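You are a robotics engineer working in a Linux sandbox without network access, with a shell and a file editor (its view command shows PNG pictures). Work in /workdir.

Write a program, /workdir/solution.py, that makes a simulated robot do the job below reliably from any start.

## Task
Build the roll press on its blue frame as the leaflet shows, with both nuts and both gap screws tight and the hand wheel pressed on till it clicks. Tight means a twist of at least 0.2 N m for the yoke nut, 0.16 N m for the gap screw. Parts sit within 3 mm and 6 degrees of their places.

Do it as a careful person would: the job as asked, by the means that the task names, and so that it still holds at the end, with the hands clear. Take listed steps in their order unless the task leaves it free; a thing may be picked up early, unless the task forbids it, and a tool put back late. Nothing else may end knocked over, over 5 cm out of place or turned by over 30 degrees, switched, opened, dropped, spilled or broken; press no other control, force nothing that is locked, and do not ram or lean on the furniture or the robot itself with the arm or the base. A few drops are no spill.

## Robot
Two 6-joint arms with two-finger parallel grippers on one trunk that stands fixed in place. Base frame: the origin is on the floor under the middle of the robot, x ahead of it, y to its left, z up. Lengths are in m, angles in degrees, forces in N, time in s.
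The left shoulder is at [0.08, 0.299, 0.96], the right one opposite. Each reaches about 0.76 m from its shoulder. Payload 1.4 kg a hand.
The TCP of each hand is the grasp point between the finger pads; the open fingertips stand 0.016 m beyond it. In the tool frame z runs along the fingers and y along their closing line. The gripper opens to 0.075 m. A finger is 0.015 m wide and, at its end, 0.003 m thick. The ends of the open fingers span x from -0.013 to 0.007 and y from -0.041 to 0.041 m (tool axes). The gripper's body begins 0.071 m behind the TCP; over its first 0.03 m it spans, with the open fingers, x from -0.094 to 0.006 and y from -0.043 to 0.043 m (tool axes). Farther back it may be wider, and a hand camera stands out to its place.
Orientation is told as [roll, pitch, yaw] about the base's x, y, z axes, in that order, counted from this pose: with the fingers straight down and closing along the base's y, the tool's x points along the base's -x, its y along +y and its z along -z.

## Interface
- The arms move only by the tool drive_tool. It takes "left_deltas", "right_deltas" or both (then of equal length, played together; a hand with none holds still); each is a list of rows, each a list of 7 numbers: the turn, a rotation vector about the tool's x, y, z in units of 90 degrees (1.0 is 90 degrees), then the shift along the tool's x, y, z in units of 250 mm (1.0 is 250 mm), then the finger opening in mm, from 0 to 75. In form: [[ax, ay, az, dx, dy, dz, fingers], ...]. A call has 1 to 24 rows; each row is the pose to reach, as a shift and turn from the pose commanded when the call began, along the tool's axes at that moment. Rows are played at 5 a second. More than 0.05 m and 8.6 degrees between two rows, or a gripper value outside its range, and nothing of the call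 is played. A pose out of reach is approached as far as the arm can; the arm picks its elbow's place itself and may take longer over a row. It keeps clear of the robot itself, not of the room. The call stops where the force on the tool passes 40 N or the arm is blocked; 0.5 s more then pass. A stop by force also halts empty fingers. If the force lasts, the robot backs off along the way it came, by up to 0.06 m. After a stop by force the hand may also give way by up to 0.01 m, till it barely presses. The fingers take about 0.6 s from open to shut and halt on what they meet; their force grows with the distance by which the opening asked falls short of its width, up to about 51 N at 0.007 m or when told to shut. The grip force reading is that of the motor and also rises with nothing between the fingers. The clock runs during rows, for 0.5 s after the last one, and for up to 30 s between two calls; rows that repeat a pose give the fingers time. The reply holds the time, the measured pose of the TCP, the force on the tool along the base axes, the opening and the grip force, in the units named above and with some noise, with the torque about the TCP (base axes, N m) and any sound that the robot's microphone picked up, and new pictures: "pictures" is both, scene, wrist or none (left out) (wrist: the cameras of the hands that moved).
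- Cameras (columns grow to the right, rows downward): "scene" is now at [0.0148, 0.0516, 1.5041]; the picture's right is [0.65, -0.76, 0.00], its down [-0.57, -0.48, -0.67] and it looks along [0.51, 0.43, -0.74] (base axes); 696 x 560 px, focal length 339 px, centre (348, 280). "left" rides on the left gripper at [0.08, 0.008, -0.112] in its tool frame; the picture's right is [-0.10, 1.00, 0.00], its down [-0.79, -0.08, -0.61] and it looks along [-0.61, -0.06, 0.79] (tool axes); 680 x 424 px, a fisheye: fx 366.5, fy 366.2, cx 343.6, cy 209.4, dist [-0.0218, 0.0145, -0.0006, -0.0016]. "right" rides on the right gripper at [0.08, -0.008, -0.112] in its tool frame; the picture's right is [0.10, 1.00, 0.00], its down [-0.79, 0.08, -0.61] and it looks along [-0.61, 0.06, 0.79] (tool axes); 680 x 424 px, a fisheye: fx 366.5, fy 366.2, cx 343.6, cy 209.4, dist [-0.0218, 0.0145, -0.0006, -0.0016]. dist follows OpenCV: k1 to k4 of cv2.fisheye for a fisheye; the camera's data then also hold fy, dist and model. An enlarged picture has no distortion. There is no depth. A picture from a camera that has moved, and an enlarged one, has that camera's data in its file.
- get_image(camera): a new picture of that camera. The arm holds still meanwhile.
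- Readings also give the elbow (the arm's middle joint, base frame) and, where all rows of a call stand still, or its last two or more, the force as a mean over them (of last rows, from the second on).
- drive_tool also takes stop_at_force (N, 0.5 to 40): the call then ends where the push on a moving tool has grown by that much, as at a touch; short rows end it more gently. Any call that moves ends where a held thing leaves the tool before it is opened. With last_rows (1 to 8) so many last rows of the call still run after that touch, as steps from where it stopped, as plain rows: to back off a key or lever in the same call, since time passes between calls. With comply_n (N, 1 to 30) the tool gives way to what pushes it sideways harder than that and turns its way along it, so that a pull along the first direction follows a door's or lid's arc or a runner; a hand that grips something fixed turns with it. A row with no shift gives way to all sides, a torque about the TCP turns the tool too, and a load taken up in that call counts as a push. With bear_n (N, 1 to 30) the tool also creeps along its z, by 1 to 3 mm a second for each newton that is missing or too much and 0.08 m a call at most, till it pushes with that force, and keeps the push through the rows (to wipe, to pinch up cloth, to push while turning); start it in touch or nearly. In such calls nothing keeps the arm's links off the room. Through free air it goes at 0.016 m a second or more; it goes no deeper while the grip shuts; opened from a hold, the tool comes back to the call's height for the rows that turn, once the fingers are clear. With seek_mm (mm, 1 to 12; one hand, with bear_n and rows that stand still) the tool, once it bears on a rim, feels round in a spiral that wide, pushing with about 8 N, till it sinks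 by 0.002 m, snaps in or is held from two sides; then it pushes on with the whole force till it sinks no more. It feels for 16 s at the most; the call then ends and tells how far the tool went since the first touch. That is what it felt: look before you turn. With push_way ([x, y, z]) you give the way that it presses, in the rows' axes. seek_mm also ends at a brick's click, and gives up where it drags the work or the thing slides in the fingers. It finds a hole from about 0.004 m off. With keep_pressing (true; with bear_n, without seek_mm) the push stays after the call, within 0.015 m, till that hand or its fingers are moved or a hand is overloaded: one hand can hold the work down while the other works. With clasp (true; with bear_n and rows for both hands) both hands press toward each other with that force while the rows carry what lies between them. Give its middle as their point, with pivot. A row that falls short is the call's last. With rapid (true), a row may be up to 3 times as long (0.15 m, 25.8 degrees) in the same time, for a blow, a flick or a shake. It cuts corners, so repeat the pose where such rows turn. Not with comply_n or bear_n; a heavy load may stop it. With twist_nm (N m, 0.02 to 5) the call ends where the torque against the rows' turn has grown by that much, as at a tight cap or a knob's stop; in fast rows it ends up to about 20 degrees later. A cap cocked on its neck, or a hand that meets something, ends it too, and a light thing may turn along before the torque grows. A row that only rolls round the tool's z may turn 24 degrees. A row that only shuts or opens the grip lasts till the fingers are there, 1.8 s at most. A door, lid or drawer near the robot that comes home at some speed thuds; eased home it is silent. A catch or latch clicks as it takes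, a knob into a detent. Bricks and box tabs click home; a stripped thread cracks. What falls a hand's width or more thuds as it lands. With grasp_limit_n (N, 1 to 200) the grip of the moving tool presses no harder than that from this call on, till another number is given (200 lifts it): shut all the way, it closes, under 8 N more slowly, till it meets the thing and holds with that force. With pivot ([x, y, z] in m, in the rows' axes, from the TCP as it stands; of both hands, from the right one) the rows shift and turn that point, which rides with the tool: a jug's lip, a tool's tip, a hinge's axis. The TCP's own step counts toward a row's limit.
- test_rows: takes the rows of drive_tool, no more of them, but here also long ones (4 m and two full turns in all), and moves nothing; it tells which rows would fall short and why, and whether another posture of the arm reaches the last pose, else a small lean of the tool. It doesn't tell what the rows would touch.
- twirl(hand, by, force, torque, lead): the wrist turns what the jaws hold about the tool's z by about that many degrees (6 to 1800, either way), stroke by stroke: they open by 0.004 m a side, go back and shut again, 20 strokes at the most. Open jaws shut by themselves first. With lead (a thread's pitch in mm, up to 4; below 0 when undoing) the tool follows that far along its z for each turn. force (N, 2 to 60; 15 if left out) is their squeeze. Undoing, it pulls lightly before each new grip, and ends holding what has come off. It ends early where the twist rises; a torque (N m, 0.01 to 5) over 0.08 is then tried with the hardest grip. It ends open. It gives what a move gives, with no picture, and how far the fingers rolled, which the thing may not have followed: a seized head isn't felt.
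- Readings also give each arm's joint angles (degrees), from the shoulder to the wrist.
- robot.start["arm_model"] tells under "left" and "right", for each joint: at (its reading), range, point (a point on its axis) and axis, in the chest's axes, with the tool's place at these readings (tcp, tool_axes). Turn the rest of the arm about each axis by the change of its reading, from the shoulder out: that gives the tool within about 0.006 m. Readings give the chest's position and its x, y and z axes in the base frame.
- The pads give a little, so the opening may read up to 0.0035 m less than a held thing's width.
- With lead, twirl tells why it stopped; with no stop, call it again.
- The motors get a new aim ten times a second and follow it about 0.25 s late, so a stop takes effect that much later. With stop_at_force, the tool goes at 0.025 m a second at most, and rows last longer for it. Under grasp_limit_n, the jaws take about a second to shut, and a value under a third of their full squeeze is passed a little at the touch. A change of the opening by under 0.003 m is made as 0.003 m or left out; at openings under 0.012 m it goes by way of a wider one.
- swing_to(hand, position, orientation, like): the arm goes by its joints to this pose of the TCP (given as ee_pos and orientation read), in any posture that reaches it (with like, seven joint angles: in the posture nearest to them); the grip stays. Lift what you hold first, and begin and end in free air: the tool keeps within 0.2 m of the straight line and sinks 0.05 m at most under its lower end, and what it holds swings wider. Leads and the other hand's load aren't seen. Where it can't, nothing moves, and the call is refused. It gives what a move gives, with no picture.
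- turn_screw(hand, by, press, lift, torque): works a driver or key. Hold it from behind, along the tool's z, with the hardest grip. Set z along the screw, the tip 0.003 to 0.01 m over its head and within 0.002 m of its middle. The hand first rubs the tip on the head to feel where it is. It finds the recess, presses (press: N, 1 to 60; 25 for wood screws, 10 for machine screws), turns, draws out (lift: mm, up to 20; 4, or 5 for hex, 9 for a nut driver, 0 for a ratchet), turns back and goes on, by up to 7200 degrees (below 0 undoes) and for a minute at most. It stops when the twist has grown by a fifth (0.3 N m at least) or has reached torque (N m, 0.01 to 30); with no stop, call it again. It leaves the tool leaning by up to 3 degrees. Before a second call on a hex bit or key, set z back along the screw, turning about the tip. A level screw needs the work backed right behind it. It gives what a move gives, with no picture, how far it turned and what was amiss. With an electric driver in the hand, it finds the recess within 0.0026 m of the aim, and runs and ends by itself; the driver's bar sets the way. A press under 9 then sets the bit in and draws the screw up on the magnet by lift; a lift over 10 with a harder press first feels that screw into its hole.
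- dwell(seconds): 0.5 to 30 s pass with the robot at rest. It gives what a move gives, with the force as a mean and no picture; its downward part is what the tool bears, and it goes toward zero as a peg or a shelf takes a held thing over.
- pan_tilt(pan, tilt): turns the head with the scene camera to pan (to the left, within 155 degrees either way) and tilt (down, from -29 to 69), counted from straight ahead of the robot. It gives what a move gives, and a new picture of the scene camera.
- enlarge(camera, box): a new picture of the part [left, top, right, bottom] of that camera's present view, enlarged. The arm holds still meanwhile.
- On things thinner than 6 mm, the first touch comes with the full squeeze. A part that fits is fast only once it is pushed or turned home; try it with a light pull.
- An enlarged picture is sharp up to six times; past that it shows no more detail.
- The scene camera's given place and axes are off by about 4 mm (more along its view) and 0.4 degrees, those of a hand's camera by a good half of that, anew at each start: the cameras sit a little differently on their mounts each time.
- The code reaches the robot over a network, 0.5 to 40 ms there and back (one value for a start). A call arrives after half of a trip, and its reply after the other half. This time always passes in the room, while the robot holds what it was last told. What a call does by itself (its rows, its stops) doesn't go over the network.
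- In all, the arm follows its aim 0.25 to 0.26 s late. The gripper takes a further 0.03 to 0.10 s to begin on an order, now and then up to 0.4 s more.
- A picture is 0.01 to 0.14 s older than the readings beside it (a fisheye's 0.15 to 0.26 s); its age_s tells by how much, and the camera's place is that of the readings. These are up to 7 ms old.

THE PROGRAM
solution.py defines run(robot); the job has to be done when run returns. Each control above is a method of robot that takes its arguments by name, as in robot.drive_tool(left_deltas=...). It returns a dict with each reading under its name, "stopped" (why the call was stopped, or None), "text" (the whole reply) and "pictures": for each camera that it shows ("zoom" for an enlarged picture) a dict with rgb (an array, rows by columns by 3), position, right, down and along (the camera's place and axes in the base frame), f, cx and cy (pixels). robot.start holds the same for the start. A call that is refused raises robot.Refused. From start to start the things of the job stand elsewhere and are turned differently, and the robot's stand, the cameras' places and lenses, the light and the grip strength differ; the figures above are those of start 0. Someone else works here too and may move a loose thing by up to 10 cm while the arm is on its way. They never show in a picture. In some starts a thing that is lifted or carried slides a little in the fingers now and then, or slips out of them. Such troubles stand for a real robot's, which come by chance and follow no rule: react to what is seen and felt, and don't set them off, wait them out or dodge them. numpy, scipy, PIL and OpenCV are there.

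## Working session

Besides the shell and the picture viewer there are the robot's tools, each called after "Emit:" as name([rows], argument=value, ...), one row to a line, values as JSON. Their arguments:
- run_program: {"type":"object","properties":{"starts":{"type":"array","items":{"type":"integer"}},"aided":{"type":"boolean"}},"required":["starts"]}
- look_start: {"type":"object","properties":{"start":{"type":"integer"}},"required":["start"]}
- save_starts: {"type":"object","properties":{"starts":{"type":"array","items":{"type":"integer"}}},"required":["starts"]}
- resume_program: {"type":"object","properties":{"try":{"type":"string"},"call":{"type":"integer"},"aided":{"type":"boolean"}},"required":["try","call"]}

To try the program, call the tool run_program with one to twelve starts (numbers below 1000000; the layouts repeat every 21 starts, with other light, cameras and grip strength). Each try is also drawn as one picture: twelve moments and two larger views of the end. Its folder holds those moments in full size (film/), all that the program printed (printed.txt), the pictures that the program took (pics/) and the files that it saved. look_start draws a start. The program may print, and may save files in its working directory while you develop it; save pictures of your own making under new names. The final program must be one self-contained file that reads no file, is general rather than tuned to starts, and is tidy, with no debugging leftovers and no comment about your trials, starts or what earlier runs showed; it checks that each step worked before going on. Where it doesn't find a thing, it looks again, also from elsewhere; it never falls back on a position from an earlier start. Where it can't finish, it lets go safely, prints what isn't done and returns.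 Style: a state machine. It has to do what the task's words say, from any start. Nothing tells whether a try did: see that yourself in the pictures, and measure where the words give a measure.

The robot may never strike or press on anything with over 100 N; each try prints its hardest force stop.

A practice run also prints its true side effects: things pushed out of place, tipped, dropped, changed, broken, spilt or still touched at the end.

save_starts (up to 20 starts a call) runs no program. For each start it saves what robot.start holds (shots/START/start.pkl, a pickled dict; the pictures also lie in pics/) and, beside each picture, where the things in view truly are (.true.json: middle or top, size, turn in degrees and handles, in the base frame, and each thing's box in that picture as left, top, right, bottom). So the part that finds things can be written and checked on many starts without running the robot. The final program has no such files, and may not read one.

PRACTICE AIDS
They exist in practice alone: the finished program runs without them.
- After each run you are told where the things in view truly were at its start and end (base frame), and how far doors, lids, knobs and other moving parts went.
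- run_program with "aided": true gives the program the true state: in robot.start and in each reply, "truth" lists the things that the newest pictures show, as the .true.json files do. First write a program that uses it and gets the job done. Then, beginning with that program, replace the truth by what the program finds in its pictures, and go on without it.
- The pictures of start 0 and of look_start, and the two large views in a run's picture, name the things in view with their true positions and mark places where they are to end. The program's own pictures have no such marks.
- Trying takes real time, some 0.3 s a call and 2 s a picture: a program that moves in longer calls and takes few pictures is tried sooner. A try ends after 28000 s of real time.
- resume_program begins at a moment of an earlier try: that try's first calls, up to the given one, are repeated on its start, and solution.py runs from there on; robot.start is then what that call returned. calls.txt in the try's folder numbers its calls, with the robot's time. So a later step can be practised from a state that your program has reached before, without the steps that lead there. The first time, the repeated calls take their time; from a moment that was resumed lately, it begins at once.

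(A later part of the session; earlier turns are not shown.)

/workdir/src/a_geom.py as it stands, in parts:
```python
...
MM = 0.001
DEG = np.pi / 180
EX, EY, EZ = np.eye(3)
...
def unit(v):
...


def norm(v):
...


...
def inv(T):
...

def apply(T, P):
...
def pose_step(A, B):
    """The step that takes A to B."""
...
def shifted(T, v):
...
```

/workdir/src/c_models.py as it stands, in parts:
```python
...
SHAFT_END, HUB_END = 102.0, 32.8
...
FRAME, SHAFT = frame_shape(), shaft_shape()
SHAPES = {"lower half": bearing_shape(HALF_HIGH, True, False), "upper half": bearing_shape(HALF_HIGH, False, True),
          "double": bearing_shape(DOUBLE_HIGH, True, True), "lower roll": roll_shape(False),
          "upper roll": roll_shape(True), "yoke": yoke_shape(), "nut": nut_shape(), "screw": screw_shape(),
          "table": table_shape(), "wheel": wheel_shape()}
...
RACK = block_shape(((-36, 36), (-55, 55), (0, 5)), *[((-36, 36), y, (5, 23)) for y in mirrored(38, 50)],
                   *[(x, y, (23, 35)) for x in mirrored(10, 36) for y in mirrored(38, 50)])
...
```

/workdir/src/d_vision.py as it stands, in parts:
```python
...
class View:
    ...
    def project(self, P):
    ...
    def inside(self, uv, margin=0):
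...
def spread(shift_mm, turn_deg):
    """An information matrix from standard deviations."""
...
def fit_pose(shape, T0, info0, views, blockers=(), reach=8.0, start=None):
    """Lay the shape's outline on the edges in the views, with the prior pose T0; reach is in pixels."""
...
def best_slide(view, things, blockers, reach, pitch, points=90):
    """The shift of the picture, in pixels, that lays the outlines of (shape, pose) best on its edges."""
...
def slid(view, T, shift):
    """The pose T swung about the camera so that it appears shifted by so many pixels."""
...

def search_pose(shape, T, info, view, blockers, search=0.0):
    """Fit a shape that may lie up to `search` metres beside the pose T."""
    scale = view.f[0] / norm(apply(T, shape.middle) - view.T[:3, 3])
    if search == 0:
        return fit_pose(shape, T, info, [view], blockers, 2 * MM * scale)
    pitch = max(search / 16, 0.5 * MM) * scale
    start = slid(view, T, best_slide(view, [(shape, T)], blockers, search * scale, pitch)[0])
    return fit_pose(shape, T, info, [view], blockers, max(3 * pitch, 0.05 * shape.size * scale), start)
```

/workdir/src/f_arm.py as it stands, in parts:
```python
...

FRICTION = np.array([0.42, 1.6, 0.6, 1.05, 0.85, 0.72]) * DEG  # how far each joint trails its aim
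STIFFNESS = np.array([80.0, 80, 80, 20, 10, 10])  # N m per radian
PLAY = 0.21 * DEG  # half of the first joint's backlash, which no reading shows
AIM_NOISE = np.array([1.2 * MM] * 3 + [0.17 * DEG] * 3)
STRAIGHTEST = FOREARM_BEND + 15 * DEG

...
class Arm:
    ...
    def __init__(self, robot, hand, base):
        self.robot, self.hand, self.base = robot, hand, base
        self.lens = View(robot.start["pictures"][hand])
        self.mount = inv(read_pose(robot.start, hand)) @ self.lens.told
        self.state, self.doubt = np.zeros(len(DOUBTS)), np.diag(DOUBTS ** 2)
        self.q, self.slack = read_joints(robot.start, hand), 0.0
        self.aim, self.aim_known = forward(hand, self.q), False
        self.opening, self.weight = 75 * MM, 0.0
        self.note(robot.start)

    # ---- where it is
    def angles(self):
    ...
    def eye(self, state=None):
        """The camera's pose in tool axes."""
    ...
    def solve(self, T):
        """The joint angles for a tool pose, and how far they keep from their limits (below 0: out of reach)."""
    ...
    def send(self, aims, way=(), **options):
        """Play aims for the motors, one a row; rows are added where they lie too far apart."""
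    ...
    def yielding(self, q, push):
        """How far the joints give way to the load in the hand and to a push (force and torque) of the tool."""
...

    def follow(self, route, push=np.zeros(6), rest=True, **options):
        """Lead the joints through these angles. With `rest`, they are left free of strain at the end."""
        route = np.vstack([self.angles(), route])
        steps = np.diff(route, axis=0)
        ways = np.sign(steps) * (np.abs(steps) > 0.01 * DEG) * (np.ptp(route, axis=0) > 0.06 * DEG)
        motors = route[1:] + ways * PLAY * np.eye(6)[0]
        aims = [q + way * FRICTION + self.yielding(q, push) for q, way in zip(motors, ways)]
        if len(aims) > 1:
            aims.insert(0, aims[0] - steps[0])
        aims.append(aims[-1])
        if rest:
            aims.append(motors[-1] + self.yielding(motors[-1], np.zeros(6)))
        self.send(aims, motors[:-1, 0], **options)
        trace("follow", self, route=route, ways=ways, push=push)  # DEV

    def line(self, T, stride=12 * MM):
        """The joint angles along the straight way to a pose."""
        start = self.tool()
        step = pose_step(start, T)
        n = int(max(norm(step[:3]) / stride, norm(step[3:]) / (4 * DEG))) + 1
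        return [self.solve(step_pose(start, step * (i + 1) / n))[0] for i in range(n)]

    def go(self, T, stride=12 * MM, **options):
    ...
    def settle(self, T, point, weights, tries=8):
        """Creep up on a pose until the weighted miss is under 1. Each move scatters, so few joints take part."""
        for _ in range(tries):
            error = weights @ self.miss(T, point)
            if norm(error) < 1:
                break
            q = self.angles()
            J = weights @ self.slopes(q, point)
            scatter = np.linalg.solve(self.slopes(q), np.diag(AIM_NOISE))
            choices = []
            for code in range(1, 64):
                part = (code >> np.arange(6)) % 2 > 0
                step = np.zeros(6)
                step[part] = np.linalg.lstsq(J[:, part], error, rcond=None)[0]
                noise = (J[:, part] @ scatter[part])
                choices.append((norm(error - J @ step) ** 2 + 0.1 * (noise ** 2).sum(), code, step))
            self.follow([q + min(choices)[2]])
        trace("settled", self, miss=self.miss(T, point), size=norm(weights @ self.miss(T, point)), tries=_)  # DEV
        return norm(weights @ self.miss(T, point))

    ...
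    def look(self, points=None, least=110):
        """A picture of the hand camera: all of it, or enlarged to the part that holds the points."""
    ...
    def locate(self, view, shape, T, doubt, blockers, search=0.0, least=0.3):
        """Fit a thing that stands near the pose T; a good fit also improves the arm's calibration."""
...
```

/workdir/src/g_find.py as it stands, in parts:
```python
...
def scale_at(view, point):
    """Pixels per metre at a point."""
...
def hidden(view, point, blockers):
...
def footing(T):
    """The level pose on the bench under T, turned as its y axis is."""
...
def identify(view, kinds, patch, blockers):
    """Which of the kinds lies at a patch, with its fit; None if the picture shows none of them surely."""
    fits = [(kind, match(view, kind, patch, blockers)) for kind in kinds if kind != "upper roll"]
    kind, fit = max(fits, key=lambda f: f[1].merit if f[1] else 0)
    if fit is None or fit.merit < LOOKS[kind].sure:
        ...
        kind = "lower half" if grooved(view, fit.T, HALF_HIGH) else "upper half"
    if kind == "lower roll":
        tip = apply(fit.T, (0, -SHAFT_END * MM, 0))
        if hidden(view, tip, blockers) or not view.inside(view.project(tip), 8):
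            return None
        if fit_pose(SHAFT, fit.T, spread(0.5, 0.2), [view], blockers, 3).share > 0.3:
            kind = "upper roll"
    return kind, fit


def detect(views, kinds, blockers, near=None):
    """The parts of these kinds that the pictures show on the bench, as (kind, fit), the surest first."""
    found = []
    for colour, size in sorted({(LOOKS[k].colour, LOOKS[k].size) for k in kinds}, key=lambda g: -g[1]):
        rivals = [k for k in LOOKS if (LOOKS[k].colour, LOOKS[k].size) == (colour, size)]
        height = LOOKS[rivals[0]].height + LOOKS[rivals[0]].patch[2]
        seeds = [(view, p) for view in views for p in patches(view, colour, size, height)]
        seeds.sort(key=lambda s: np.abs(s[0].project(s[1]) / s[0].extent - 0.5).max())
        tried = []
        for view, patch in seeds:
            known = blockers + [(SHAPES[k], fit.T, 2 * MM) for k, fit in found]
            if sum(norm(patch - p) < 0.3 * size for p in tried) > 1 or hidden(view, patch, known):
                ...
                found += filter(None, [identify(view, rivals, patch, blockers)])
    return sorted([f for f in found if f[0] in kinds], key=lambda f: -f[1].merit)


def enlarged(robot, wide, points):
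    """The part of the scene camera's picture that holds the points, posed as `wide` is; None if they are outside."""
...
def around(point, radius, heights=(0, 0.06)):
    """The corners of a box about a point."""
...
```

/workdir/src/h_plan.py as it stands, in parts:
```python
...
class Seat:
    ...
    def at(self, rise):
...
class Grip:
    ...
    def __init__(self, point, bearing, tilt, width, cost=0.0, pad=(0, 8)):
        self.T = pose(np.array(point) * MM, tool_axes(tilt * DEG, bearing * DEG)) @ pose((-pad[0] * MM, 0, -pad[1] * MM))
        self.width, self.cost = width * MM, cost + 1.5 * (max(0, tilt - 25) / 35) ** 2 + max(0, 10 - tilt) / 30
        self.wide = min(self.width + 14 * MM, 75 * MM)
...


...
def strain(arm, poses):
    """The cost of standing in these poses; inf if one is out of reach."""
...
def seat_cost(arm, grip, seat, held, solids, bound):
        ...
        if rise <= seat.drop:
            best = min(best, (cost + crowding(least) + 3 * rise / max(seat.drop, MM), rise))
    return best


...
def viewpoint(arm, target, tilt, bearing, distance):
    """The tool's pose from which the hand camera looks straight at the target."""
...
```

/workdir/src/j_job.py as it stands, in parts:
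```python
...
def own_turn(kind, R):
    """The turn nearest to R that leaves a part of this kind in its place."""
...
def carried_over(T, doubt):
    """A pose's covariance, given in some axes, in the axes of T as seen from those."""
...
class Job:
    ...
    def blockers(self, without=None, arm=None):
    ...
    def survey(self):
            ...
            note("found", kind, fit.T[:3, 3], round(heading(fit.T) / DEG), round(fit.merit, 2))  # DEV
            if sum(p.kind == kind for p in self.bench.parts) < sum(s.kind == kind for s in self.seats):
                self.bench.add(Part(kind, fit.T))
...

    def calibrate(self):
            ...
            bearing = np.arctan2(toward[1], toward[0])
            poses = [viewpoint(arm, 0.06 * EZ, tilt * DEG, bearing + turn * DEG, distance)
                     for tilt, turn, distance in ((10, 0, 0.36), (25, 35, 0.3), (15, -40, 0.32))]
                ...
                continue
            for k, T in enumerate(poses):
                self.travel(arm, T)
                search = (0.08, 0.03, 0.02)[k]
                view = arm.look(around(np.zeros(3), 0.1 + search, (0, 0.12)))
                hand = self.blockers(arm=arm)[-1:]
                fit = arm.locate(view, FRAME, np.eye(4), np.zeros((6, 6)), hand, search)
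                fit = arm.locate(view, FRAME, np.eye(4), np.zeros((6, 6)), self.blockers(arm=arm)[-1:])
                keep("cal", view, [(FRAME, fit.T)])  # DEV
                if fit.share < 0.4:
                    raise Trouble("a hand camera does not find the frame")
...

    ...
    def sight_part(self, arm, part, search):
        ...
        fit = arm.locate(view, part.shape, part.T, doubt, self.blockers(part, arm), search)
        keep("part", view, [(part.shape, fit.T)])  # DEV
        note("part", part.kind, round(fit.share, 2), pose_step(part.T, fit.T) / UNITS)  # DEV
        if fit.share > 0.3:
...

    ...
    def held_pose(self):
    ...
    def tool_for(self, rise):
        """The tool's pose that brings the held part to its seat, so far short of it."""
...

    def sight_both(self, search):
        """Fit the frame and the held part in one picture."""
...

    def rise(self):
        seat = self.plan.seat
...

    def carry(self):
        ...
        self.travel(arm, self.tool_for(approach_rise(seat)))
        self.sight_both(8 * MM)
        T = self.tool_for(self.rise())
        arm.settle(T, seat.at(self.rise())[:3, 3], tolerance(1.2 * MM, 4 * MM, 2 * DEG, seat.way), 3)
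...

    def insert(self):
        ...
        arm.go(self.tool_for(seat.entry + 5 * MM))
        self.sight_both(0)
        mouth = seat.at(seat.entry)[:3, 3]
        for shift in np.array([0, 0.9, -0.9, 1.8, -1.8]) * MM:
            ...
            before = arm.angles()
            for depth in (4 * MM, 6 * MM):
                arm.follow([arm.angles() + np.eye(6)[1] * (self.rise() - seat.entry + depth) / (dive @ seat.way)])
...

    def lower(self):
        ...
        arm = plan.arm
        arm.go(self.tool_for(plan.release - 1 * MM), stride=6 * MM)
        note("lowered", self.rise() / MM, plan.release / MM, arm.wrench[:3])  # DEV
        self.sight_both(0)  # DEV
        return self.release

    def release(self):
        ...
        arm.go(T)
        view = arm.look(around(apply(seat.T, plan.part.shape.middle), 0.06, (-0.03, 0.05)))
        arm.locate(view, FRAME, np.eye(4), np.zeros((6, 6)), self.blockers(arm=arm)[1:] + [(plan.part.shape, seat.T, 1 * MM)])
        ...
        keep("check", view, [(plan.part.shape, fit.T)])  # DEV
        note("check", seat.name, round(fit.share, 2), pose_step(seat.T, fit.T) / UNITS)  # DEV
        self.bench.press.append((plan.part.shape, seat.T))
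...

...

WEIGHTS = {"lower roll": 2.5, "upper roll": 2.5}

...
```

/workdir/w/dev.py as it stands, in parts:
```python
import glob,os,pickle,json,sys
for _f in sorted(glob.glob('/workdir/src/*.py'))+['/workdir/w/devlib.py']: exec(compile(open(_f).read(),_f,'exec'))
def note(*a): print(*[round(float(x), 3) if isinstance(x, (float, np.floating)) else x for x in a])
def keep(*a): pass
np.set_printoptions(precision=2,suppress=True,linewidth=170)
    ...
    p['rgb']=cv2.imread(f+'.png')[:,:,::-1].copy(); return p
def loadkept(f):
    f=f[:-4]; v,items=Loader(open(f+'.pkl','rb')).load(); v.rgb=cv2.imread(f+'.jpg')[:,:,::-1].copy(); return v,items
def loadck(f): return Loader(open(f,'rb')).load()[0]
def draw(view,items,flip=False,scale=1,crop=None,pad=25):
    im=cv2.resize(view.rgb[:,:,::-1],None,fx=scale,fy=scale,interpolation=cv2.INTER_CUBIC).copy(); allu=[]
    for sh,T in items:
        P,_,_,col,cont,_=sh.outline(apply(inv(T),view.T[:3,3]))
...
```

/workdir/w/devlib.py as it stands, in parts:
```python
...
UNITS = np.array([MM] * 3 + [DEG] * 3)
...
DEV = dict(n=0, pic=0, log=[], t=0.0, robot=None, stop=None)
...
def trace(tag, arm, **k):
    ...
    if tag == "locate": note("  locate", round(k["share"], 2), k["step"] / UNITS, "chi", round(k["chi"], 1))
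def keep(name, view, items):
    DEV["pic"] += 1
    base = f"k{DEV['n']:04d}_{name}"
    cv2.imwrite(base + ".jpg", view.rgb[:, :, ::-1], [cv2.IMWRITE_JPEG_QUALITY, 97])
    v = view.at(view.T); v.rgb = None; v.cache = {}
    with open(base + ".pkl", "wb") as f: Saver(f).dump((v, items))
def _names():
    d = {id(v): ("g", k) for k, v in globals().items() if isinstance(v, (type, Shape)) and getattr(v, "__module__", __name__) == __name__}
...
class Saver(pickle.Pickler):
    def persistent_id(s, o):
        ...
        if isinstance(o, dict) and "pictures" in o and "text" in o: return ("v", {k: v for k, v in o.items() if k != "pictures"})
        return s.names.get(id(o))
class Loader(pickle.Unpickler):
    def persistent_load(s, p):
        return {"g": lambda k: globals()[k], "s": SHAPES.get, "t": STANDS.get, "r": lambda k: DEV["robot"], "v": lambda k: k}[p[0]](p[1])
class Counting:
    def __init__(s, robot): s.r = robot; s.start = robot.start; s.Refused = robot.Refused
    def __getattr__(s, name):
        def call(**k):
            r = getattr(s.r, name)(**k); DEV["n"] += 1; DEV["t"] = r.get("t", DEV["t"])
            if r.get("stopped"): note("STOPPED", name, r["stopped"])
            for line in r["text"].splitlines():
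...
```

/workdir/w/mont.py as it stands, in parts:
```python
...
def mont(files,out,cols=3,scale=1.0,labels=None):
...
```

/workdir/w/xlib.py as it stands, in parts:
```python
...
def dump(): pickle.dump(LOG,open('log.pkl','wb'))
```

View /workdir/w/m1.png

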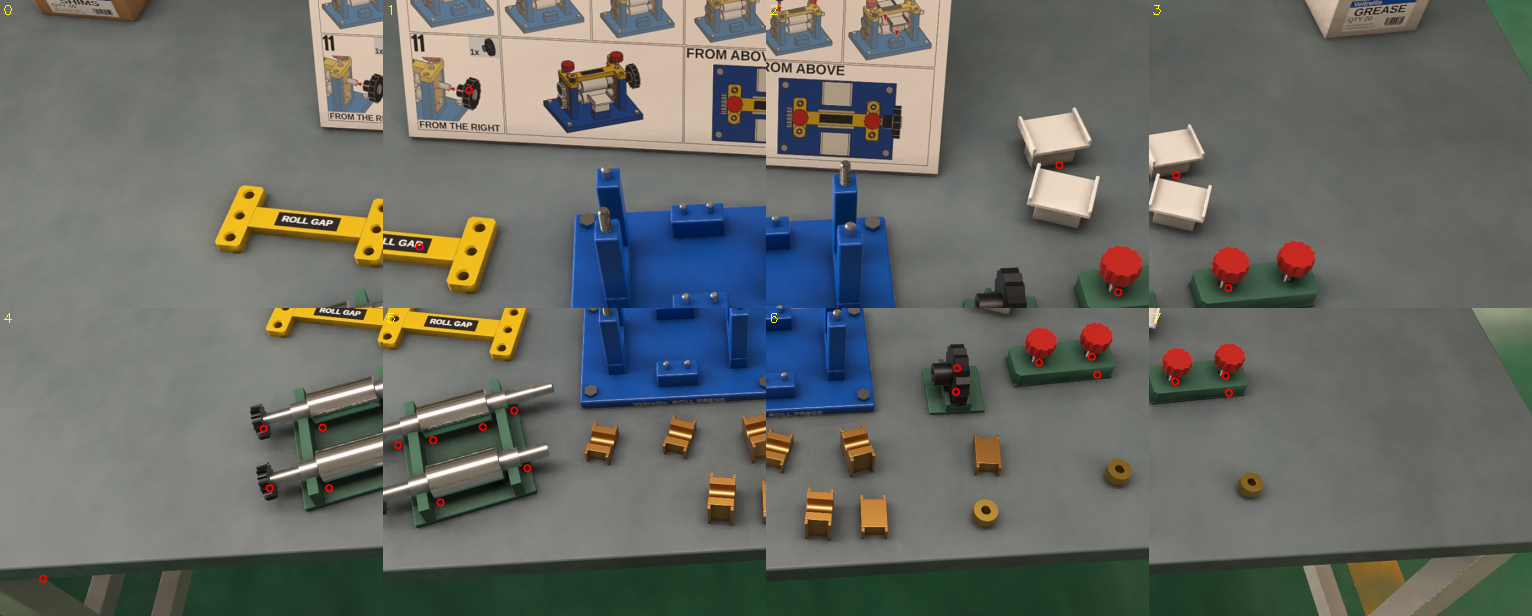

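```bash
cd /workdir && python3 - <<'EOF'
s=open('/workdir/src/g_find.py').read()
old=s[s.index('    if kind == "lower roll":\n        tip'):s.index('def detect(')]
new='''    return kind, fit


def roll_kind(view, T, blockers):
    """Which of the two rolls lies at T: the upper one has the long end. None if that end is not in view."""
    tip = apply(T, (0, -SHAFT_END * MM, 0))
    if hidden(view, tip, blockers) or not view.inside(view.project(tip), 8):
        return None
    share = fit_pose(SHAFT, T, spread(1, 0.3), [view], blockers, 2 * MM * scale_at(view, tip)).share
    note("shaft", round(share, 2))  # DEV
    return "upper roll" if share > 0.3 else "lower roll"


'''
s=s.replace(old,new)
s=s.replace('''    return sorted([f for f in found if f[0] in kinds], key=lambda f: -f[1].merit)''','''    return sorted(found, key=lambda f: -f[1].merit)''')
open('/workdir/src/g_find.py','w').write(s)
s=open('/workdir/src/j_job.py').read()
s=s.replace('''            if sum(p.kind == kind''','''            if kind == "lower roll":
                view = enlarged(self.robot, self.wide, around(fit.T[:3, 3], 0.12, (-0.02, 0.02)))
                fit = fit_pose(SHAPES[kind], fit.T, spread((3, 3, 1), (0.5, 0.5, 3)), [view], [(RACK, footing(fit.T), 0)])
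                kind = roll_kind(view, fit.T, self.blockers())
            if sum(p.kind == kind''')
old=s[s.index('            poses = [viewpoint(arm, 0.06'):s.index('            for k, T in enumerate(poses):')]
new='''            poses = []
            for turn, distance in ((0, 0.38), (35, 0.32), (-35, 0.32)):
                choices = [viewpoint(arm, 0.06 * EZ, tilt * DEG, bearing + turn * DEG, distance) for tilt in range(5, 36, 5)]
                poses += [T for T in choices if arm.solve(T)[1] > 10 * DEG][:1]
            if len(poses) < 3:
                continue
'''
s=s.replace(old,new)
open('/workdir/src/j_job.py','w').write(s)
EOF
python3 w/build.py "stop=left nut"
```

```text
(no output)
```

Emit:
run_program(starts=[6])

```text
start 6: the program ran to its end; ended at 168 s after 115 calls; force stops 0; side effects: cal low0 is still touched; picture: runs/015_start6/film.png
truly, at the start (base frame, m): 
truly, at the end (base frame, m): 
Stopped: does not go in
```

```bash
cd /workdir && grep -v found runs/015_start6/notes.txt; python3 w/show.py 015 '*' 4 0.55
```

```text
[0 0s] == begin left lower half
[4 4s] frame [0.59 0.02 0.74] -0.149
[4 4s] == survey left lower half
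[13 4s] shaft 0.12
[14 4s] shaft 0.48
[14 4s] == calibrate left lower half
[17 32s]   locate 0.73 [ 19.53 -28.6   39.65  -5.52  -5.16   1.73] chi 9.0
[17 32s]   locate 0.72 [ 0.17 -0.07 -0.17 -0.05 -0.14 -0.  ] chi 0.2
[19 35s]   locate 0.71 [-2.29 -5.32 -1.67 -0.42 -0.26 -0.1 ] chi 6.2
[19 35s]   locate 0.7 [ 0.07 -0.01 -0.07  0.01 -0.09 -0.  ] chi 0.1
[21 39s]   locate 0.73 [ 1.09 -0.75 -0.47  0.08 -0.82 -0.26] chi 7.6
[21 39s]   locate 0.73 [ 0.12 -0.17 -0.21 -0.04 -0.09 -0.03] chi 0.5
[26 52s]   locate 0.77 [-1.01 -7.43  2.16  0.88  0.83 -0.98] chi 0.6
[26 52s]   locate 0.77 [-0.01 -0.    0.01  0.    0.01  0.  ] chi 0.0
[28 55s]   locate 0.83 [-1.48  6.92  2.02  0.04 -0.21  0.49] chi 18.0
[28 55s]   locate 0.83 [ 0.04  0.14 -0.12 -0.01 -0.06  0.06] chi 0.7
[30 59s]   locate 0.76 [-0.59  4.35 -1.01  0.33 -0.09 -0.03] chi 7.0
[30 59s]   locate 0.75 [ 0.11  0.02 -0.09 -0.02 -0.07 -0.04] chi 0.2
[30 59s] == choose left lower half
[30 59s] plan left lower half left 2.5 [-0.02  0.    0.02] [ 0.82  0.   -0.57] 0.01
[30 59s] == pick left lower half
[35 75s]   locate 0.43 [-3.27 11.5   3.97  0.06 -0.05 -0.24] chi 5.0
[35 75s] part lower half 0.43 [-0.65  3.23  0.04  0.03 -0.   -0.25]
[38 79s]   locate 0.6 [-0.78 -1.57  1.93  0.03  0.11  0.64] chi 5.7
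[38 79s] part lower half 0.6 [-0.41 -2.84  0.3   0.02  0.03  0.62]
[41 82s]   settled 3 0.58 [ 0.21  0.28  0.74  0.28 -0.2   0.14]
[42 83s] width 24.6 25.2
[43 85s] == carry left lower half
[45 89s]   locate 0.54 [-1.48  1.06  0.06 -0.02 -0.07  0.08] chi 1.6
[45 89s] both 0.54 0.59 [-0.53 -0.64 -0.39  0.1   1.1  -0.01]
[48 93s]   settled 2 2.63 [ 2.29 -1.26  5.52 -0.48 -0.86  0.09]
[48 93s] == insert left lower half
[50 94s]   locate 0.61 [-0.04 -0.16 -0.29  0.02  0.03  0.06] chi 0.6
[50 94s] both 0.61 0.55 [-0.03 -0.05  0.02  0.05  0.05  0.  ]
[61 107s]   settled 9 3.83 [ 1.95 -0.83  2.41 -0.04 -0.65 -0.13]
[62 108s] dive -0.699 [ 0.    0.19  0.04 -0.08  0.02  0.  ] [-0.8  0.1  1. ] [ -1.56  66.69 104.3 ]
[63 109s] dive -0.903 [ 0.    0.22  0.03 -0.1  -0.01 -0.01] [-0.6  1.2  0.6] [ -1.56  66.58 104.1 ]
[74 122s]   settled 9 5.13 [ 2.54 -1.24  3.   -0.41 -0.64  0.05]
[75 123s] dive -0.588 [ 0.    0.07  0.06 -0.03 -0.08  0.  ] [ 0.2 -0.3 -0.2] [ -1.43  66.82 104.41]
[76 124s] dive -0.807 [ 0.    0.11  0.05 -0.04 -0.08  0.01] [-0.3 -0.3 -0.1] [ -1.38  66.81 104.19]
[87 136s]   settled 9 1.6 [ 0.45 -0.24  3.08  0.06 -0.2   0.16]
[88 137s] dive -0.302 [ 0.    0.02  0.1  -0.07 -0.07 -0.  ] [-0.1 -0.2  1.1] [ -1.09  65.84 104.7 ]
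[89 138s] dive -0.521 [ 0.    0.06  0.09 -0.08 -0.07  0.  ] [-0.   0.2  0.2] [ -1.08  65.84 104.48]
[100 151s]   settled 9 5.52 [ 2.61 -1.44  2.81 -0.53 -0.56  0.2 ]
[101 152s] dive -0.615 [ 0.    0.08  0.08 -0.04 -0.12 -0.01] [-0.   0.2  0.2] [ -0.72  66.97 104.38]
[102 153s] dive -0.832 [ 0.    0.15  0.03 -0.05 -0.09  0.06] [-0.7  0.5  1. ] [ -0.52  66.91 104.17]
[113 166s]   settled 9 2.26 [-0.26  0.02  2.75  0.3  -0.27  0.24]
[114 167s] dive -0.363 [ 0.    0.11  0.06 -0.11 -0.02  0.02] [-0.7  0.1 -0.9] [ -1.09  65.64 104.64]
[115 168s] dive -0.654 [ 0.    0.14  0.1  -0.19  0.    0.03] [-1.2 -0.1  1.9] [ -1.07  65.7  104.35]
```

View /workdir/w/m1.png

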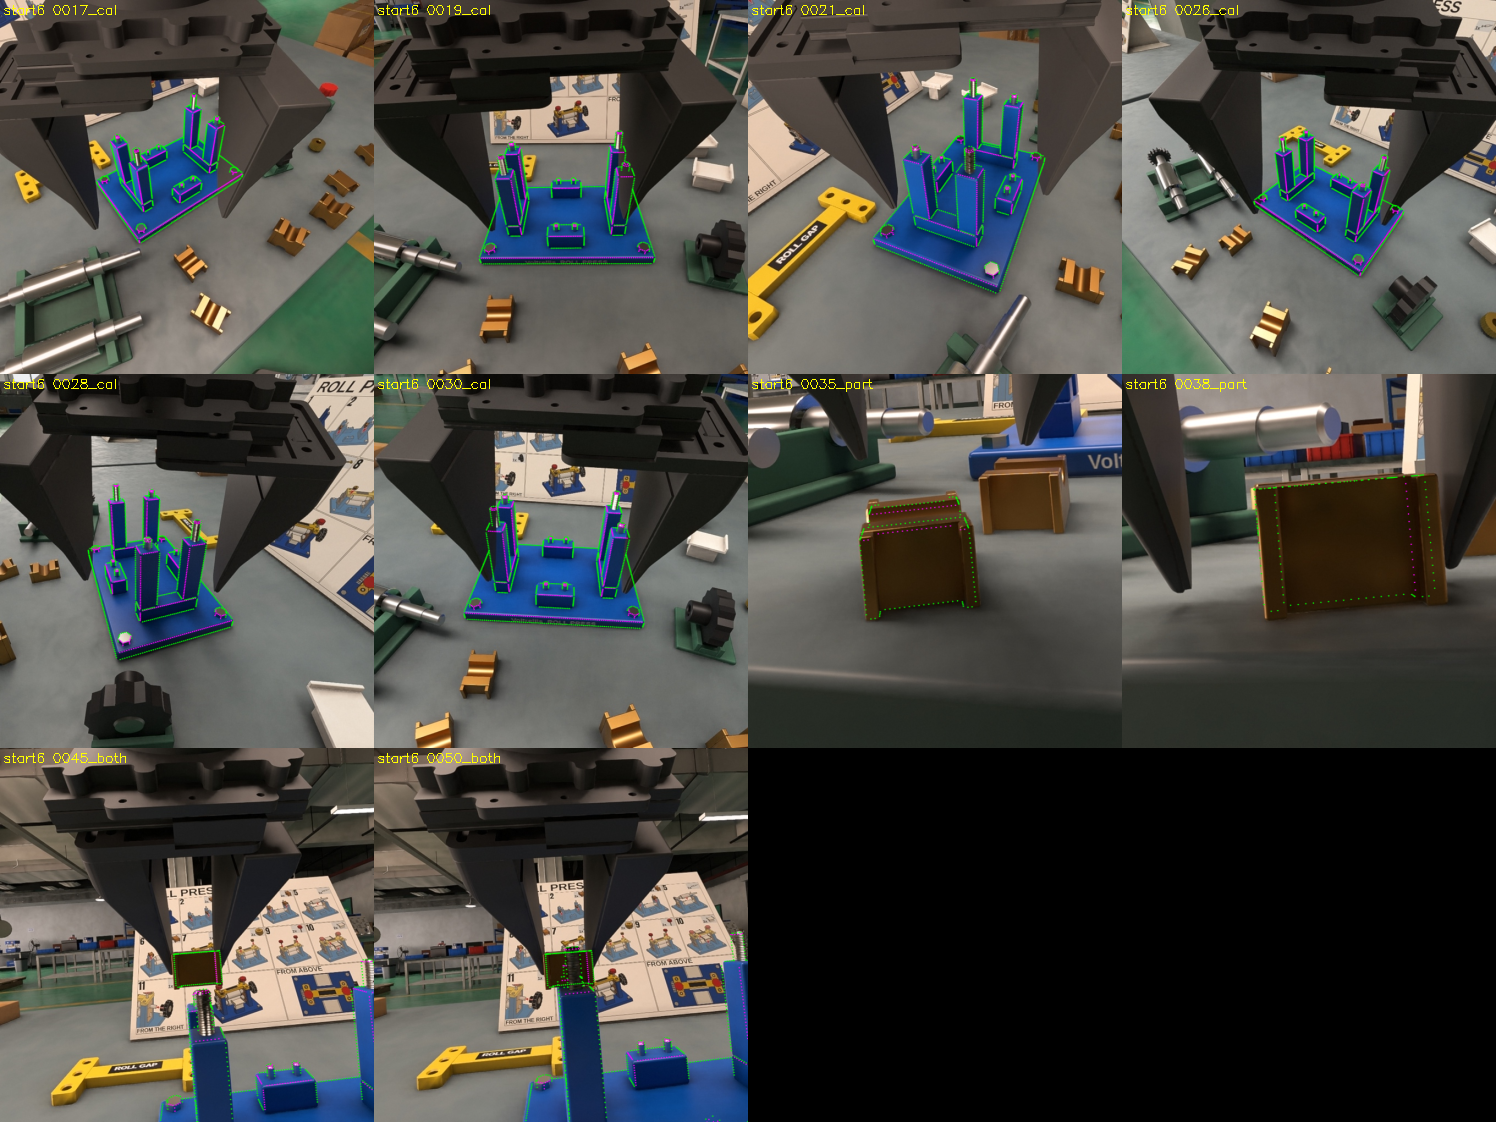

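```bash
cd /workdir && cat > w/fl.py <<'EOF'
exec(open('/workdir/w/dev.py').read())
L=pickle.load(open(glob.glob(f'runs/{sys.argv[1]}*/log.pkl')[0],'rb')); a,b=(int(x) for x in sys.argv[2:4])
for e in L:
    if e['tag']=='follow' and a<=e['n']<=b:
        q=e['q'].copy(); q[0]+=e['slack']; r=e['route']
        print(e['n'],e['hand'][0],len(r)-1,'want',' '.join(f'{x:6.2f}' for x in (r[-1]-r[-2])/DEG),'| short',' '.join(f'{x:5.2f}' if w else f'{x:4.1f}.' for x,w in zip((r[-1]-q)/DEG,e['ways'][-1])),e['wrench'][:3])
EOF
python3 w/fl.py 015 0 76
```

```text
16 l 22 want   1.51   0.36  -0.48   0.17  -0.01  -0.05 | short  0.28 -0.96  1.29 -1.09  0.47  0.22 [ 0.2 -1.1 -0.2]
18 l 8 want   0.63   0.27  -0.05  -0.65   0.45   2.46 | short  0.04  0.04 -0.03 -0.09  0.06  0.50 [-0.1  1.4 -0.4]
20 l 13 want  -0.61   0.18  -0.30   0.12  -0.63  -2.62 | short  0.00 -0.15  0.21 -0.51 -0.12 -0.59 [ 1.4 -0.2 -0.5]
23 l 24 want  -1.47  -0.61   0.73  -0.09   0.21   0.68 | short -0.10 -0.22  0.62 -0.03 -0.28  0.20 [0.4 1.  0.2]
25 r 27 want   1.42   0.37  -0.48   0.17  -0.01   0.01 | short  0.05 -0.38 -0.52  0.02  0.9.  0.08 [-1.4 -0.5 -0. ]
27 r 7 want  -0.72   0.63  -0.29  -0.60  -0.87  -2.64 | short -0.04  0.29 -0.45  0.19 -0.38 -0.55 [-1.1 -0.1 -0.4]
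29 r 13 want   0.65   0.03  -0.16   0.21   0.74   2.64 | short  0.07 -0.27 -0.12 -0.33  0.35  0.57 [-0.6 -1.1 -0.8]
32 r 32 want  -1.72  -0.57   0.67  -0.17  -0.12  -0.57 | short  0.03  0.10  0.13  0.10 -0.14 -0.18 [ 0.3 -0.4 -0.7]
34 l 24 want   0.00   2.19   0.37  -2.56   0.00   0.00 | short  0.2. -0.85  0.05 -0.09  0.9.  0.5. [ 0.4  0.4 -0.9]
36 l 2 want   0.03  -1.69   1.61  -0.57   0.38  -0.03 | short -0.15 -0.16 -0.09  0.33  0.39 -0.2. [ 0.2 -0.4 -0.3]
37 l 4 want  -0.04   2.05   0.01  -2.04   0.10  -0.06 | short -0.04  0.05 -0.38 -0.08  0.33  0.16 [0. 0. 0.]
39 l 1 want   0.24  -0.14  -1.34   2.16   0.66   1.51 | short  0.11 -0.02 -0.74  0.42  0.43  0.40 [0.6 0.7 0.1]
40 l 1 want   0.00  -0.09  -0.70   0.38   0.19   0.30 | short  0.0. -0.11 -0.11 -0.21  0.19 -0.01 [-0.1  0.2  0.3]
41 l 1 want   0.00  -0.11  -0.11  -0.21   0.20  -0.00 | short  0.0. -0.07 -0.11  0.30  0.17  0.0. [ 0.6  0.  -0.3]
43 l 4 want  -0.00  -1.88  -0.32   2.20  -0.00  -0.00 | short -0.0. -0.13 -0.38  0.29  0.0.  0.1. [-0.29 -0.9  -1.7 ]
44 l 14 want  -0.00   0.95   1.11  -2.06  -0.00  -0.00 | short -0.0. -0.30  0.14 -1.66 -0.2. -0.4. [ 0.4 -0.7 -0.6]
46 l 1 want   0.00  -0.46   3.02  -5.65   0.00  -1.03 | short  0.0. -0.56  0.27 -0.92 -0.1. -0.20 [ 1.1 -0.2 -0.6]
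47 l 1 want   0.00  -0.39  -0.03  -0.69   0.00   0.08 | short  0.0. -0.37 -0.0. -0.68  0.0.  0.08 [ 1.2  0.3 -1.3]
48 l 1 want   0.00  -0.38   0.02  -0.74   0.00   0.00 | short  0.0. -0.39 -0.0. -0.57  0.0.  0.0. [-0.49 -0.6  -1.5 ]
49 l 2 want   0.01   0.81   0.72  -2.01   0.04   0.04 | short  0.0. -0.16  0.11 -1.13  0.05  0.04 [-0.1  0.4 -0.5]
51 l 1 want   0.03  -0.04  -0.13  -1.04   0.07   0.08 | short  0.0. -0.0. -0.13 -0.43 -0.01  0.01 [-0.3  0.3 -0.1]
52 l 1 want   0.00   0.21  -0.14  -0.51   0.00   0.40 | short  0.0.  0.08 -0.15 -0.49  0.0.  0.32 [-0.4  0.5 -1. ]
53 l 1 want   0.00   0.07  -0.11  -0.56   0.00   0.22 | short  0.0. -0.04 -0.12 -0.56  0.0.  0.11 [-0.2  0.7 -1.1]
54 l 1 want   0.00  -0.05  -0.07  -0.64   0.00   0.00 | short  0.0. -0.1. -0.04 -0.63 -0.0.  0.1. [ 0.5 -0.2 -1. ]
55 l 1 want   0.00  -0.07  -0.07  -0.58   0.00   0.14 | short  0.0. -0.04 -0.10 -0.58 -0.0. -0.03 [-0.1  0.8 -1.5]
56 l 1 want   0.00  -0.03  -0.14  -0.52   0.00   0.05 | short  0.0. -0.0. -0.13 -0.52  0.0.  0.1. [ 0.   0.5 -0.9]
57 l 1 want   0.00  -0.02  -0.13  -0.52   0.00   0.10 | short  0.0. -0.0. -0.11 -0.52 -0.0.  0.04 [ 0.4 -0.  -1.5]
58 l 1 want   0.00  -0.03  -0.13  -0.50   0.00   0.07 | short  0.0. -0.0. -0.12 -0.49  0.1.  0.06 [ 0.  -0.2 -1.3]
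59 l 1 want   0.00  -0.07   0.02  -0.73   0.00  -0.26 | short  0.0. -0.08  0.0. -0.62 -0.0. -0.07 [ 0.4 -0.2  0. ]
60 l 1 want   0.00  -0.06  -0.03  -0.52   0.00   0.06 | short  0.0. -0.05  0.0. -0.57 -0.1. -0.10 [ 0.8 -0.3 -1.5]
61 l 1 want   0.00  -0.03  -0.09  -0.41   0.00   0.12 | short  0.0. -0.0. -0.14 -0.39  0.1.  0.09 [ 0.6  0.4 -1. ]
62 l 1 want   0.00   0.54   0.00   0.00   0.00   0.00 | short  0.0.  0.35 -0.0.  0.1. -0.0. -0.0. [-0.8  0.1  1. ]
63 l 1 want   0.00   0.57   0.00   0.00   0.00   0.00 | short  0.0.  0.53  0.0.  0.0.  0.0.  0.0. [-0.6  1.2  0.6]
64 l 1 want  -0.02  -0.35  -0.39  -0.14   0.06  -0.34 | short -0.0. -0.22 -0.36 -0.22 -0.01 -0.26 [ 0.4  0.5 -1.6]
65 l 1 want   0.00   0.00  -0.11  -0.79   0.00  -0.52 | short  0.0. -0.0. -0.13 -0.73 -0.0. -0.19 [ 0.1 -0.  -0.2]
66 l 1 want   0.00  -0.01  -0.22  -0.59   0.00   0.00 | short  0.0. -0.0. -0.21 -0.58  0.0. -0.0. [-0.1 -0.2 -1. ]
67 l 1 want   0.00  -0.01  -0.21  -0.58   0.00   0.00 | short  0.0. -0.0. -0.20 -0.58 -0.0. -0.0. [ 0.  -0.4 -0.8]
68 l 1 want   0.00  -0.02  -0.21  -0.57   0.00   0.00 | short  0.0. -0.0. -0.18 -0.60  0.0.  0.0. [-0.5 -0.2 -0.4]
69 l 1 want   0.00  -0.03  -0.18  -0.60   0.00   0.00 | short  0.0. -0.0. -0.16 -0.59  0.0.  0.0. [ 0.51 -0.3  -2.  ]
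70 l 1 want   0.00  -0.06  -0.11  -0.69   0.00  -0.12 | short  0.0. -0.1. -0.11 -0.69 -0.0. -0.13 [ 0.1 -0.2 -1. ]
71 l 1 want   0.00  -0.05  -0.16  -0.60   0.00   0.00 | short  0.0. -0.0. -0.16 -0.59  0.0.  0.0. [ 0.9  0.3 -1.2]
72 l 1 want   0.00  -0.06  -0.08  -0.73   0.00  -0.19 | short  0.0. -0.1. -0.06 -0.74 -0.0. -0.19 [ 0.3 -0.2  0.3]
73 l 1 want   0.00  -0.04  -0.14  -0.60   0.00   0.00 | short  0.0. -0.0. -0.15 -0.61 -0.0. -0.0. [ 1.  -0.9 -0.5]
74 l 1 want   0.00  -0.03  -0.16  -0.59   0.00   0.00 | short  0.0. -0.0. -0.15 -0.59  0.0.  0.0. [ 1.2  1.1 -0.5]
75 l 1 want   0.00   0.48   0.00   0.00   0.00   0.00 | short  0.0.  0.41 -0.1.  0.0.  0.1. -0.0. [ 0.2 -0.3 -0.2]
76 l 1 want   0.00   0.58   0.00   0.00   0.00   0.00 | short  0.0.  0.54  0.0.  0.0. -0.0. -0.0. [-0.3 -0.3 -0.1]
```

```bash
cd /workdir && python3 - <<'EOF'
s=open('/workdir/src/d_vision.py').read()
s=s[:s.index('def search_pose')]+'''def search_pose(shape, T, info, view, blockers, search=0.0):
    """Fit a shape that may lie up to `search` metres beside the pose T, and nearer or farther as the prior allows."""
    ray = apply(T, shape.middle) - view.T[:3, 3]
    scale = view.f[0] / norm(ray)
    fits = [fit_pose(shape, T, info, [view], blockers, 2 * MM * scale)]
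    if search > 0:
        along = T[:3, :3].T @ unit(ray)
        step = 1.2 * MM * norm(ray) / shape.size
        count = int(np.clip(2.5 * np.sqrt(along @ np.linalg.inv(info)[:3, :3] @ along) / step, 0, 2) + 0.5)
        pitch = max(search / 16, 0.5 * MM) * scale
        for depth in np.arange(-count, count + 1) * step:
            start = shifted(T, depth * unit(ray))
            start = slid(view, start, best_slide(view, [(shape, start)], blockers, search * scale, pitch)[0])
            fits.append(fit_pose(shape, T, info, [view], blockers, max(3 * pitch, 0.05 * shape.size * scale), start))
    fit = max(fits, key=lambda f: f.merit - 0.004 * pose_step(T, f.T) @ info @ pose_step(T, f.T))
    replay(shape, T, info, view, blockers, search, fit)  # DEV
    return fit
'''
open('/workdir/src/d_vision.py','w').write(s)

s=open('/workdir/src/f_arm.py').read()
old=s[s.index('    def follow('):s.index('    def line(')]
new='''    def follow(self, route, push=np.zeros(6), free=True, **options):
        """Lead the joints through these angles and leave them free of strain. A free move refines the leads."""
        route = np.vstack([self.angles(), route])
        steps = np.diff(route, axis=0)
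        ways = np.sign(steps) * (np.abs(steps) > 0.01 * DEG) * (np.ptp(route, axis=0) > 0.05 * DEG)
        for before, way in zip(ways, ways[1:]):
            way[way == 0] = before[way == 0]
        motors = route[1:] + ways * PLAY * np.eye(6)[0]
        aims = [q + way * np.where(way > 0, *self.leads) + self.yielding(q, push) for q, way in zip(motors, ways)]
        if len(aims) > 1:
            aims = [aims[0] - steps[0], *aims, aims[-1]]
        self.send([*aims, aims[-1], motors[-1] + self.yielding(motors[-1], np.zeros(6))], motors[:-1, 0], **options)
        trace("follow", self, route=route, ways=ways, push=push, leads=self.leads.copy())  # DEV
        if free and not self.reply["stopped"]:
            stuck = np.abs(self.angles() - route[0]) < 0.04 * DEG
            short = np.clip((motors[-1] - self.q) * ways[-1], -0.5 * DEG, 0.5 * DEG)
            change = (0.6 * short + 0.05 * DEG * stuck) * (1 if len(steps) == 1 else 0.3)
            self.leads += change * np.array([ways[-1] > 0, ways[-1] < 0])
            self.leads = np.clip(self.leads, 0.3 * FRICTION, 1.5 * FRICTION + 0.5 * DEG)

'''
s=s.replace(old,new)
s=s.replace('''        self.opening, self.weight = 75 * MM, 0.0
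''','''        self.opening, self.weight = 75 * MM, 0.0
        self.leads = np.array([FRICTION, FRICTION])  # for rising and for falling angles
''')
old=s[s.index('            scatter = np.linalg.solve'):s.index('            self.follow([q + min')]
new='''            choices = []
            for code in range(1, 64):
                part = (code >> np.arange(6)) % 2 > 0
                step = np.zeros(6)
                step[part] = np.linalg.lstsq(J[:, part], error, rcond=None)[0]
                scatter = (J[:, part] * (SCATTER + 0.1 * np.abs(step))[part]) ** 2
                choices.append((norm(error - J @ step) ** 2 + 0.15 * scatter.sum(), code, step))
'''
s=s.replace(old,new)
s=s.replace('''AIM_NOISE = np.array([1.2 * MM] * 3 + [0.17 * DEG] * 3)
''','''SCATTER = np.array([0.15, 0.15, 0.2, 0.2, 0.15, 0.15]) * DEG  # of a joint's smallest moves
''')
s=s.replace("FRICTION = np.array([0.42, 1.6, 0.6, 1.05, 0.85, 0.72])","FRICTION = np.array([0.42, 1.7, 0.65, 1.15, 0.95, 0.85])")
open('/workdir/src/f_arm.py','w').write(s)

s=open('/workdir/src/h_plan.py').read()
s=s.replace("cost + 1.5 * (max(0, tilt - 25) / 35) ** 2","cost + 3 * (max(0, tilt - 20) / 35) ** 2")
s=s.replace("3 * rise / max(seat.drop, MM)","2 * rise / max(seat.drop, MM)")
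open('/workdir/src/h_plan.py','w').write(s)

s=open('/workdir/src/j_job.py').read()
s=s.replace('''            for turn, distance in ((0, 0.38), (35, 0.32), (-35, 0.32)):
                choices = [viewpoint(arm, 0.06 * EZ, tilt * DEG, bearing + turn * DEG, distance) for tilt in range(5, 36, 5)]
                poses += [T for T in choices if arm.solve(T)[1] > 10 * DEG][:1]
            if len(poses) < 3:
''','''            for least, turn, distance, z in ((5, 0, 0.38, 0.06), (5, 35, 0.32, 0.06), (5, -35, 0.32, 0.06), (40, 0, 0.3, 0.08)):
                choices = [viewpoint(arm, z * EZ, (least + more) * DEG, bearing + turn * DEG, distance) for more in range(0, 31, 5)]
                poses += [T for T in choices if arm.solve(T)[1] > 10 * DEG][:1]
            if len(poses) < 3:
''')
s=s.replace("search = (0.08, 0.03, 0.02)[k]","search = (0.08, 0.03, 0.02, 0.02)[k]")
s=s.replace('''                hand = self.blockers(arm=arm)[-1:]
                fit = arm.locate(view, FRAME, np.eye(4), np.zeros((6, 6)), hand, search)
                fit = arm.locate(view, FRAME, np.eye(4), np.zeros((6, 6)), self.blockers(arm=arm)[-1:])
                keep("cal", view, [(FRAME, fit.T)])  # DEV
''','''                fit = arm.locate(view, FRAME, np.eye(4), np.zeros((6, 6)), self.blockers(arm=arm)[-1:], search)
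''')
s=s.replace('''        keep("part", view, [(part.shape, fit.T)])  # DEV
''','')
old=s[s.index('    def sight_both'):s.index('    def rise(')]
new='''    def sight_frame(self, search):
        """Fit the frame in a new picture, around the seat that is being filled."""
        arm, seat, shape = self.plan.arm, self.plan.seat, self.plan.part.shape
        view = arm.look(around(apply(seat.at(seat.entry), shape.middle), 0.07, (-0.07, 0.03)))
        others = self.blockers(arm=arm)[1:] + [(shape, seat.T if self.held is None else self.held_pose(), 2 * MM)]
        return arm.locate(view, FRAME, np.eye(4), np.zeros((6, 6)), others, search), view

    def sight_held(self, search):
        """Fit the held part in a close picture."""
        arm, shape = self.plan.arm, self.plan.part.shape
        view = arm.look(np.vstack([apply(shifted(self.held_pose(), 4 * MM * e), shape.cloud) for e in (EZ, -EZ, EY, -EY)]), 70)
        doubt = carried_over(arm.eye() @ self.held, np.linalg.inv(spread(2, (0.7, 2, 0.7))))
        fit = search_pose(shape, self.held_pose(), np.linalg.inv(doubt), view, self.blockers(arm=arm), search)
        note("held", round(fit.share, 2), pose_step(self.held_pose(), fit.T) / UNITS)  # DEV
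        if fit.share > 0.3:
            self.held = inv(view.T) @ fit.T

'''
s=s.replace(old,new)
s=s.replace("        self.sight_both(8 * MM)\n","        self.sight_frame(8 * MM)\n        self.sight_held(5 * MM)\n")
s=s.replace("        self.sight_both(0)  # DEV\n","        self.sight_frame(0)  # DEV\n        note('inslot', pose_step(plan.seat.T, self.held_pose() @ inv(own_turn(plan.seat.kind, self.held_pose()[:3, :3]))) / UNITS)  # DEV\n")
s=s.replace("        self.sight_both(0)\n","        self.sight_frame(0)\n")
old=s[s.index('        view = arm.look(around(apply(seat.T, plan'):s.index('        note("check"')]
new='''        view = self.sight_frame(0)[1]
        fit = search_pose(plan.part.shape, seat.T, spread((1, 1, 3), 2), view, self.blockers(arm=arm), 5 * MM)
'''
s=s.replace(old,new)
s=s.replace("arm.go(self.tool_for(plan.release - 1 * MM), stride=6 * MM)","arm.go(self.tool_for(plan.release - 1 * MM), stride=6 * MM, free=False)")
s=s.replace('WEIGHTS = {"lower roll": 2.5, "upper roll": 2.5}','WEIGHTS = {"lower roll": 2.5, "upper roll": 2.5, "lower half": 0.9, "upper half": 0.9, "double": 1.7}')
s=s.replace("for depth in (4 * MM, 6 * MM):","for depth in (4 * MM, 5 * MM, 6 * MM):")
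open('/workdir/src/j_job.py','w').write(s)

s=open('/workdir/w/devlib.py').read()
s=s.replace('''def keep(name, view, items):
    DEV["pic"] += 1
    base = f"k{DEV['n']:04d}_{name}"
    cv2.imwrite(base + ".jpg", view.rgb[:, :, ::-1], [cv2.IMWRITE_JPEG_QUALITY, 97])
    v = view.at(view.T); v.rgb = None; v.cache = {}
    with open(base + ".pkl", "wb") as f: Saver(f).dump((v, items))
''','''def replay(shape, T, info, view, blockers, search, fit):
    name = [k for k, v in SHAPES.items() if v is shape] + ["frame" if shape is FRAME else "other"]
    v = view.at(view.T); v.rgb = None; v.cache = {}
    with open(f"k{DEV['n']:04d}_{name[0].replace(' ', '')}.pkl", "wb") as f: Saver(f).dump((shape, T, info, v, blockers, search, fit))
''')
s=s.replace('''        return s.names.get(id(o))''','''        if isinstance(o, Shape) and hasattr(o, "key"): return ("h", o.key)
        return s.names.get(id(o))''')
s=s.replace('''"v": lambda k: k}''','''"v": lambda k: k, "h": lambda k: gripper_shape(*k)}''')
s=s.replace('''class Counting:''','''_gripper_shape = gripper_shape
def gripper_shape(*k):
    s = _gripper_shape(*k); s.key = k; return s
class Counting:''')
s=s.replace('''            if r.get("stopped")''','''            for cam, p in r.get("pictures", {}).items():
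                if name in ("enlarge", "get_image"): DEV["last"] = (DEV["n"], cam)
            if r.get("stopped")''')
open('/workdir/w/devlib.py','w').write(s)
s=open('/workdir/w/dev.py').read()
s=s.replace("def keep(*a): pass","def replay(*a): pass")
old=s[s.index('def loadkept'):s.index('def loadck')]
new='''def loadkept(f):
    a=list(Loader(open(f,'rb')).load()); d,n=os.path.dirname(f),int(os.path.basename(f)[1:5])
    off=int(open(d+'/offset').read()) if os.path.exists(d+'/offset') else 0
    g=[x for x in glob.glob(f'{d}/pics/*.png') if int(os.path.basename(x).split('_')[0])==n-off]
    a[3].rgb=cv2.imread(g[0])[:,:,::-1].copy(); return a
'''
s=s.replace(old,new)
open('/workdir/w/dev.py','w').write(s)
EOF
cat > w/show.py <<'EOF'
"""show.py run pattern[,pattern] [cols] [scale] [crop]"""
exec(open('/workdir/w/dev.py').read())
fs=[f for p in sys.argv[2].split(',') for f in sorted(glob.glob(f'/workdir/runs/{sys.argv[1]}*/k*{p}*.pkl'))]
cols=int(sys.argv[3]) if len(sys.argv)>3 else 4; sc=float(sys.argv[4]) if len(sys.argv)>4 else .6; crop=int(sys.argv[5]) if len(sys.argv)>5 else 0
ims=[];labs=[]
for f in fs:
    shape,T,info,v,bl,search,fit=loadkept(f); im=draw(v,[(shape,fit.T)] if crop>=0 else [],v.T[2,3]<.6,2 if crop>0 else 1,crop>0,crop)
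    if crop>0: im=cv2.resize(im,None,fx=680/max(im.shape),fy=680/max(im.shape),interpolation=cv2.INTER_AREA)
    ims.append(im); labs.append(f.split('/')[-2][9:]+' '+f.split('/')[-1][1:-4]+f' {fit.share:.2f}')
mont(ims,'/workdir/w/m1.png',cols,sc,labs)
EOF
python3 w/build.py "stop=left nut"
```

```text
(no output)
```

Emit:
run_program(starts=[6,9])

```text
start 6: the program ran to its end; ended at 324 s after 216 calls; force stops 0; side effects: cal mid1 is still touched; picture: runs/016_start6/film.png
truly, at the start (base frame, m): 
truly, at the end (base frame, m): 
Stopped: does not go in

start 9: the program ran to its end; ended at 170 s after 110 calls; force stops 0; side effects: none; picture: runs/016_start9/film.png
truly, at the start (base frame, m): 
truly, at the end (base frame, m): 
Stopped: no way to bring the right lower half
```

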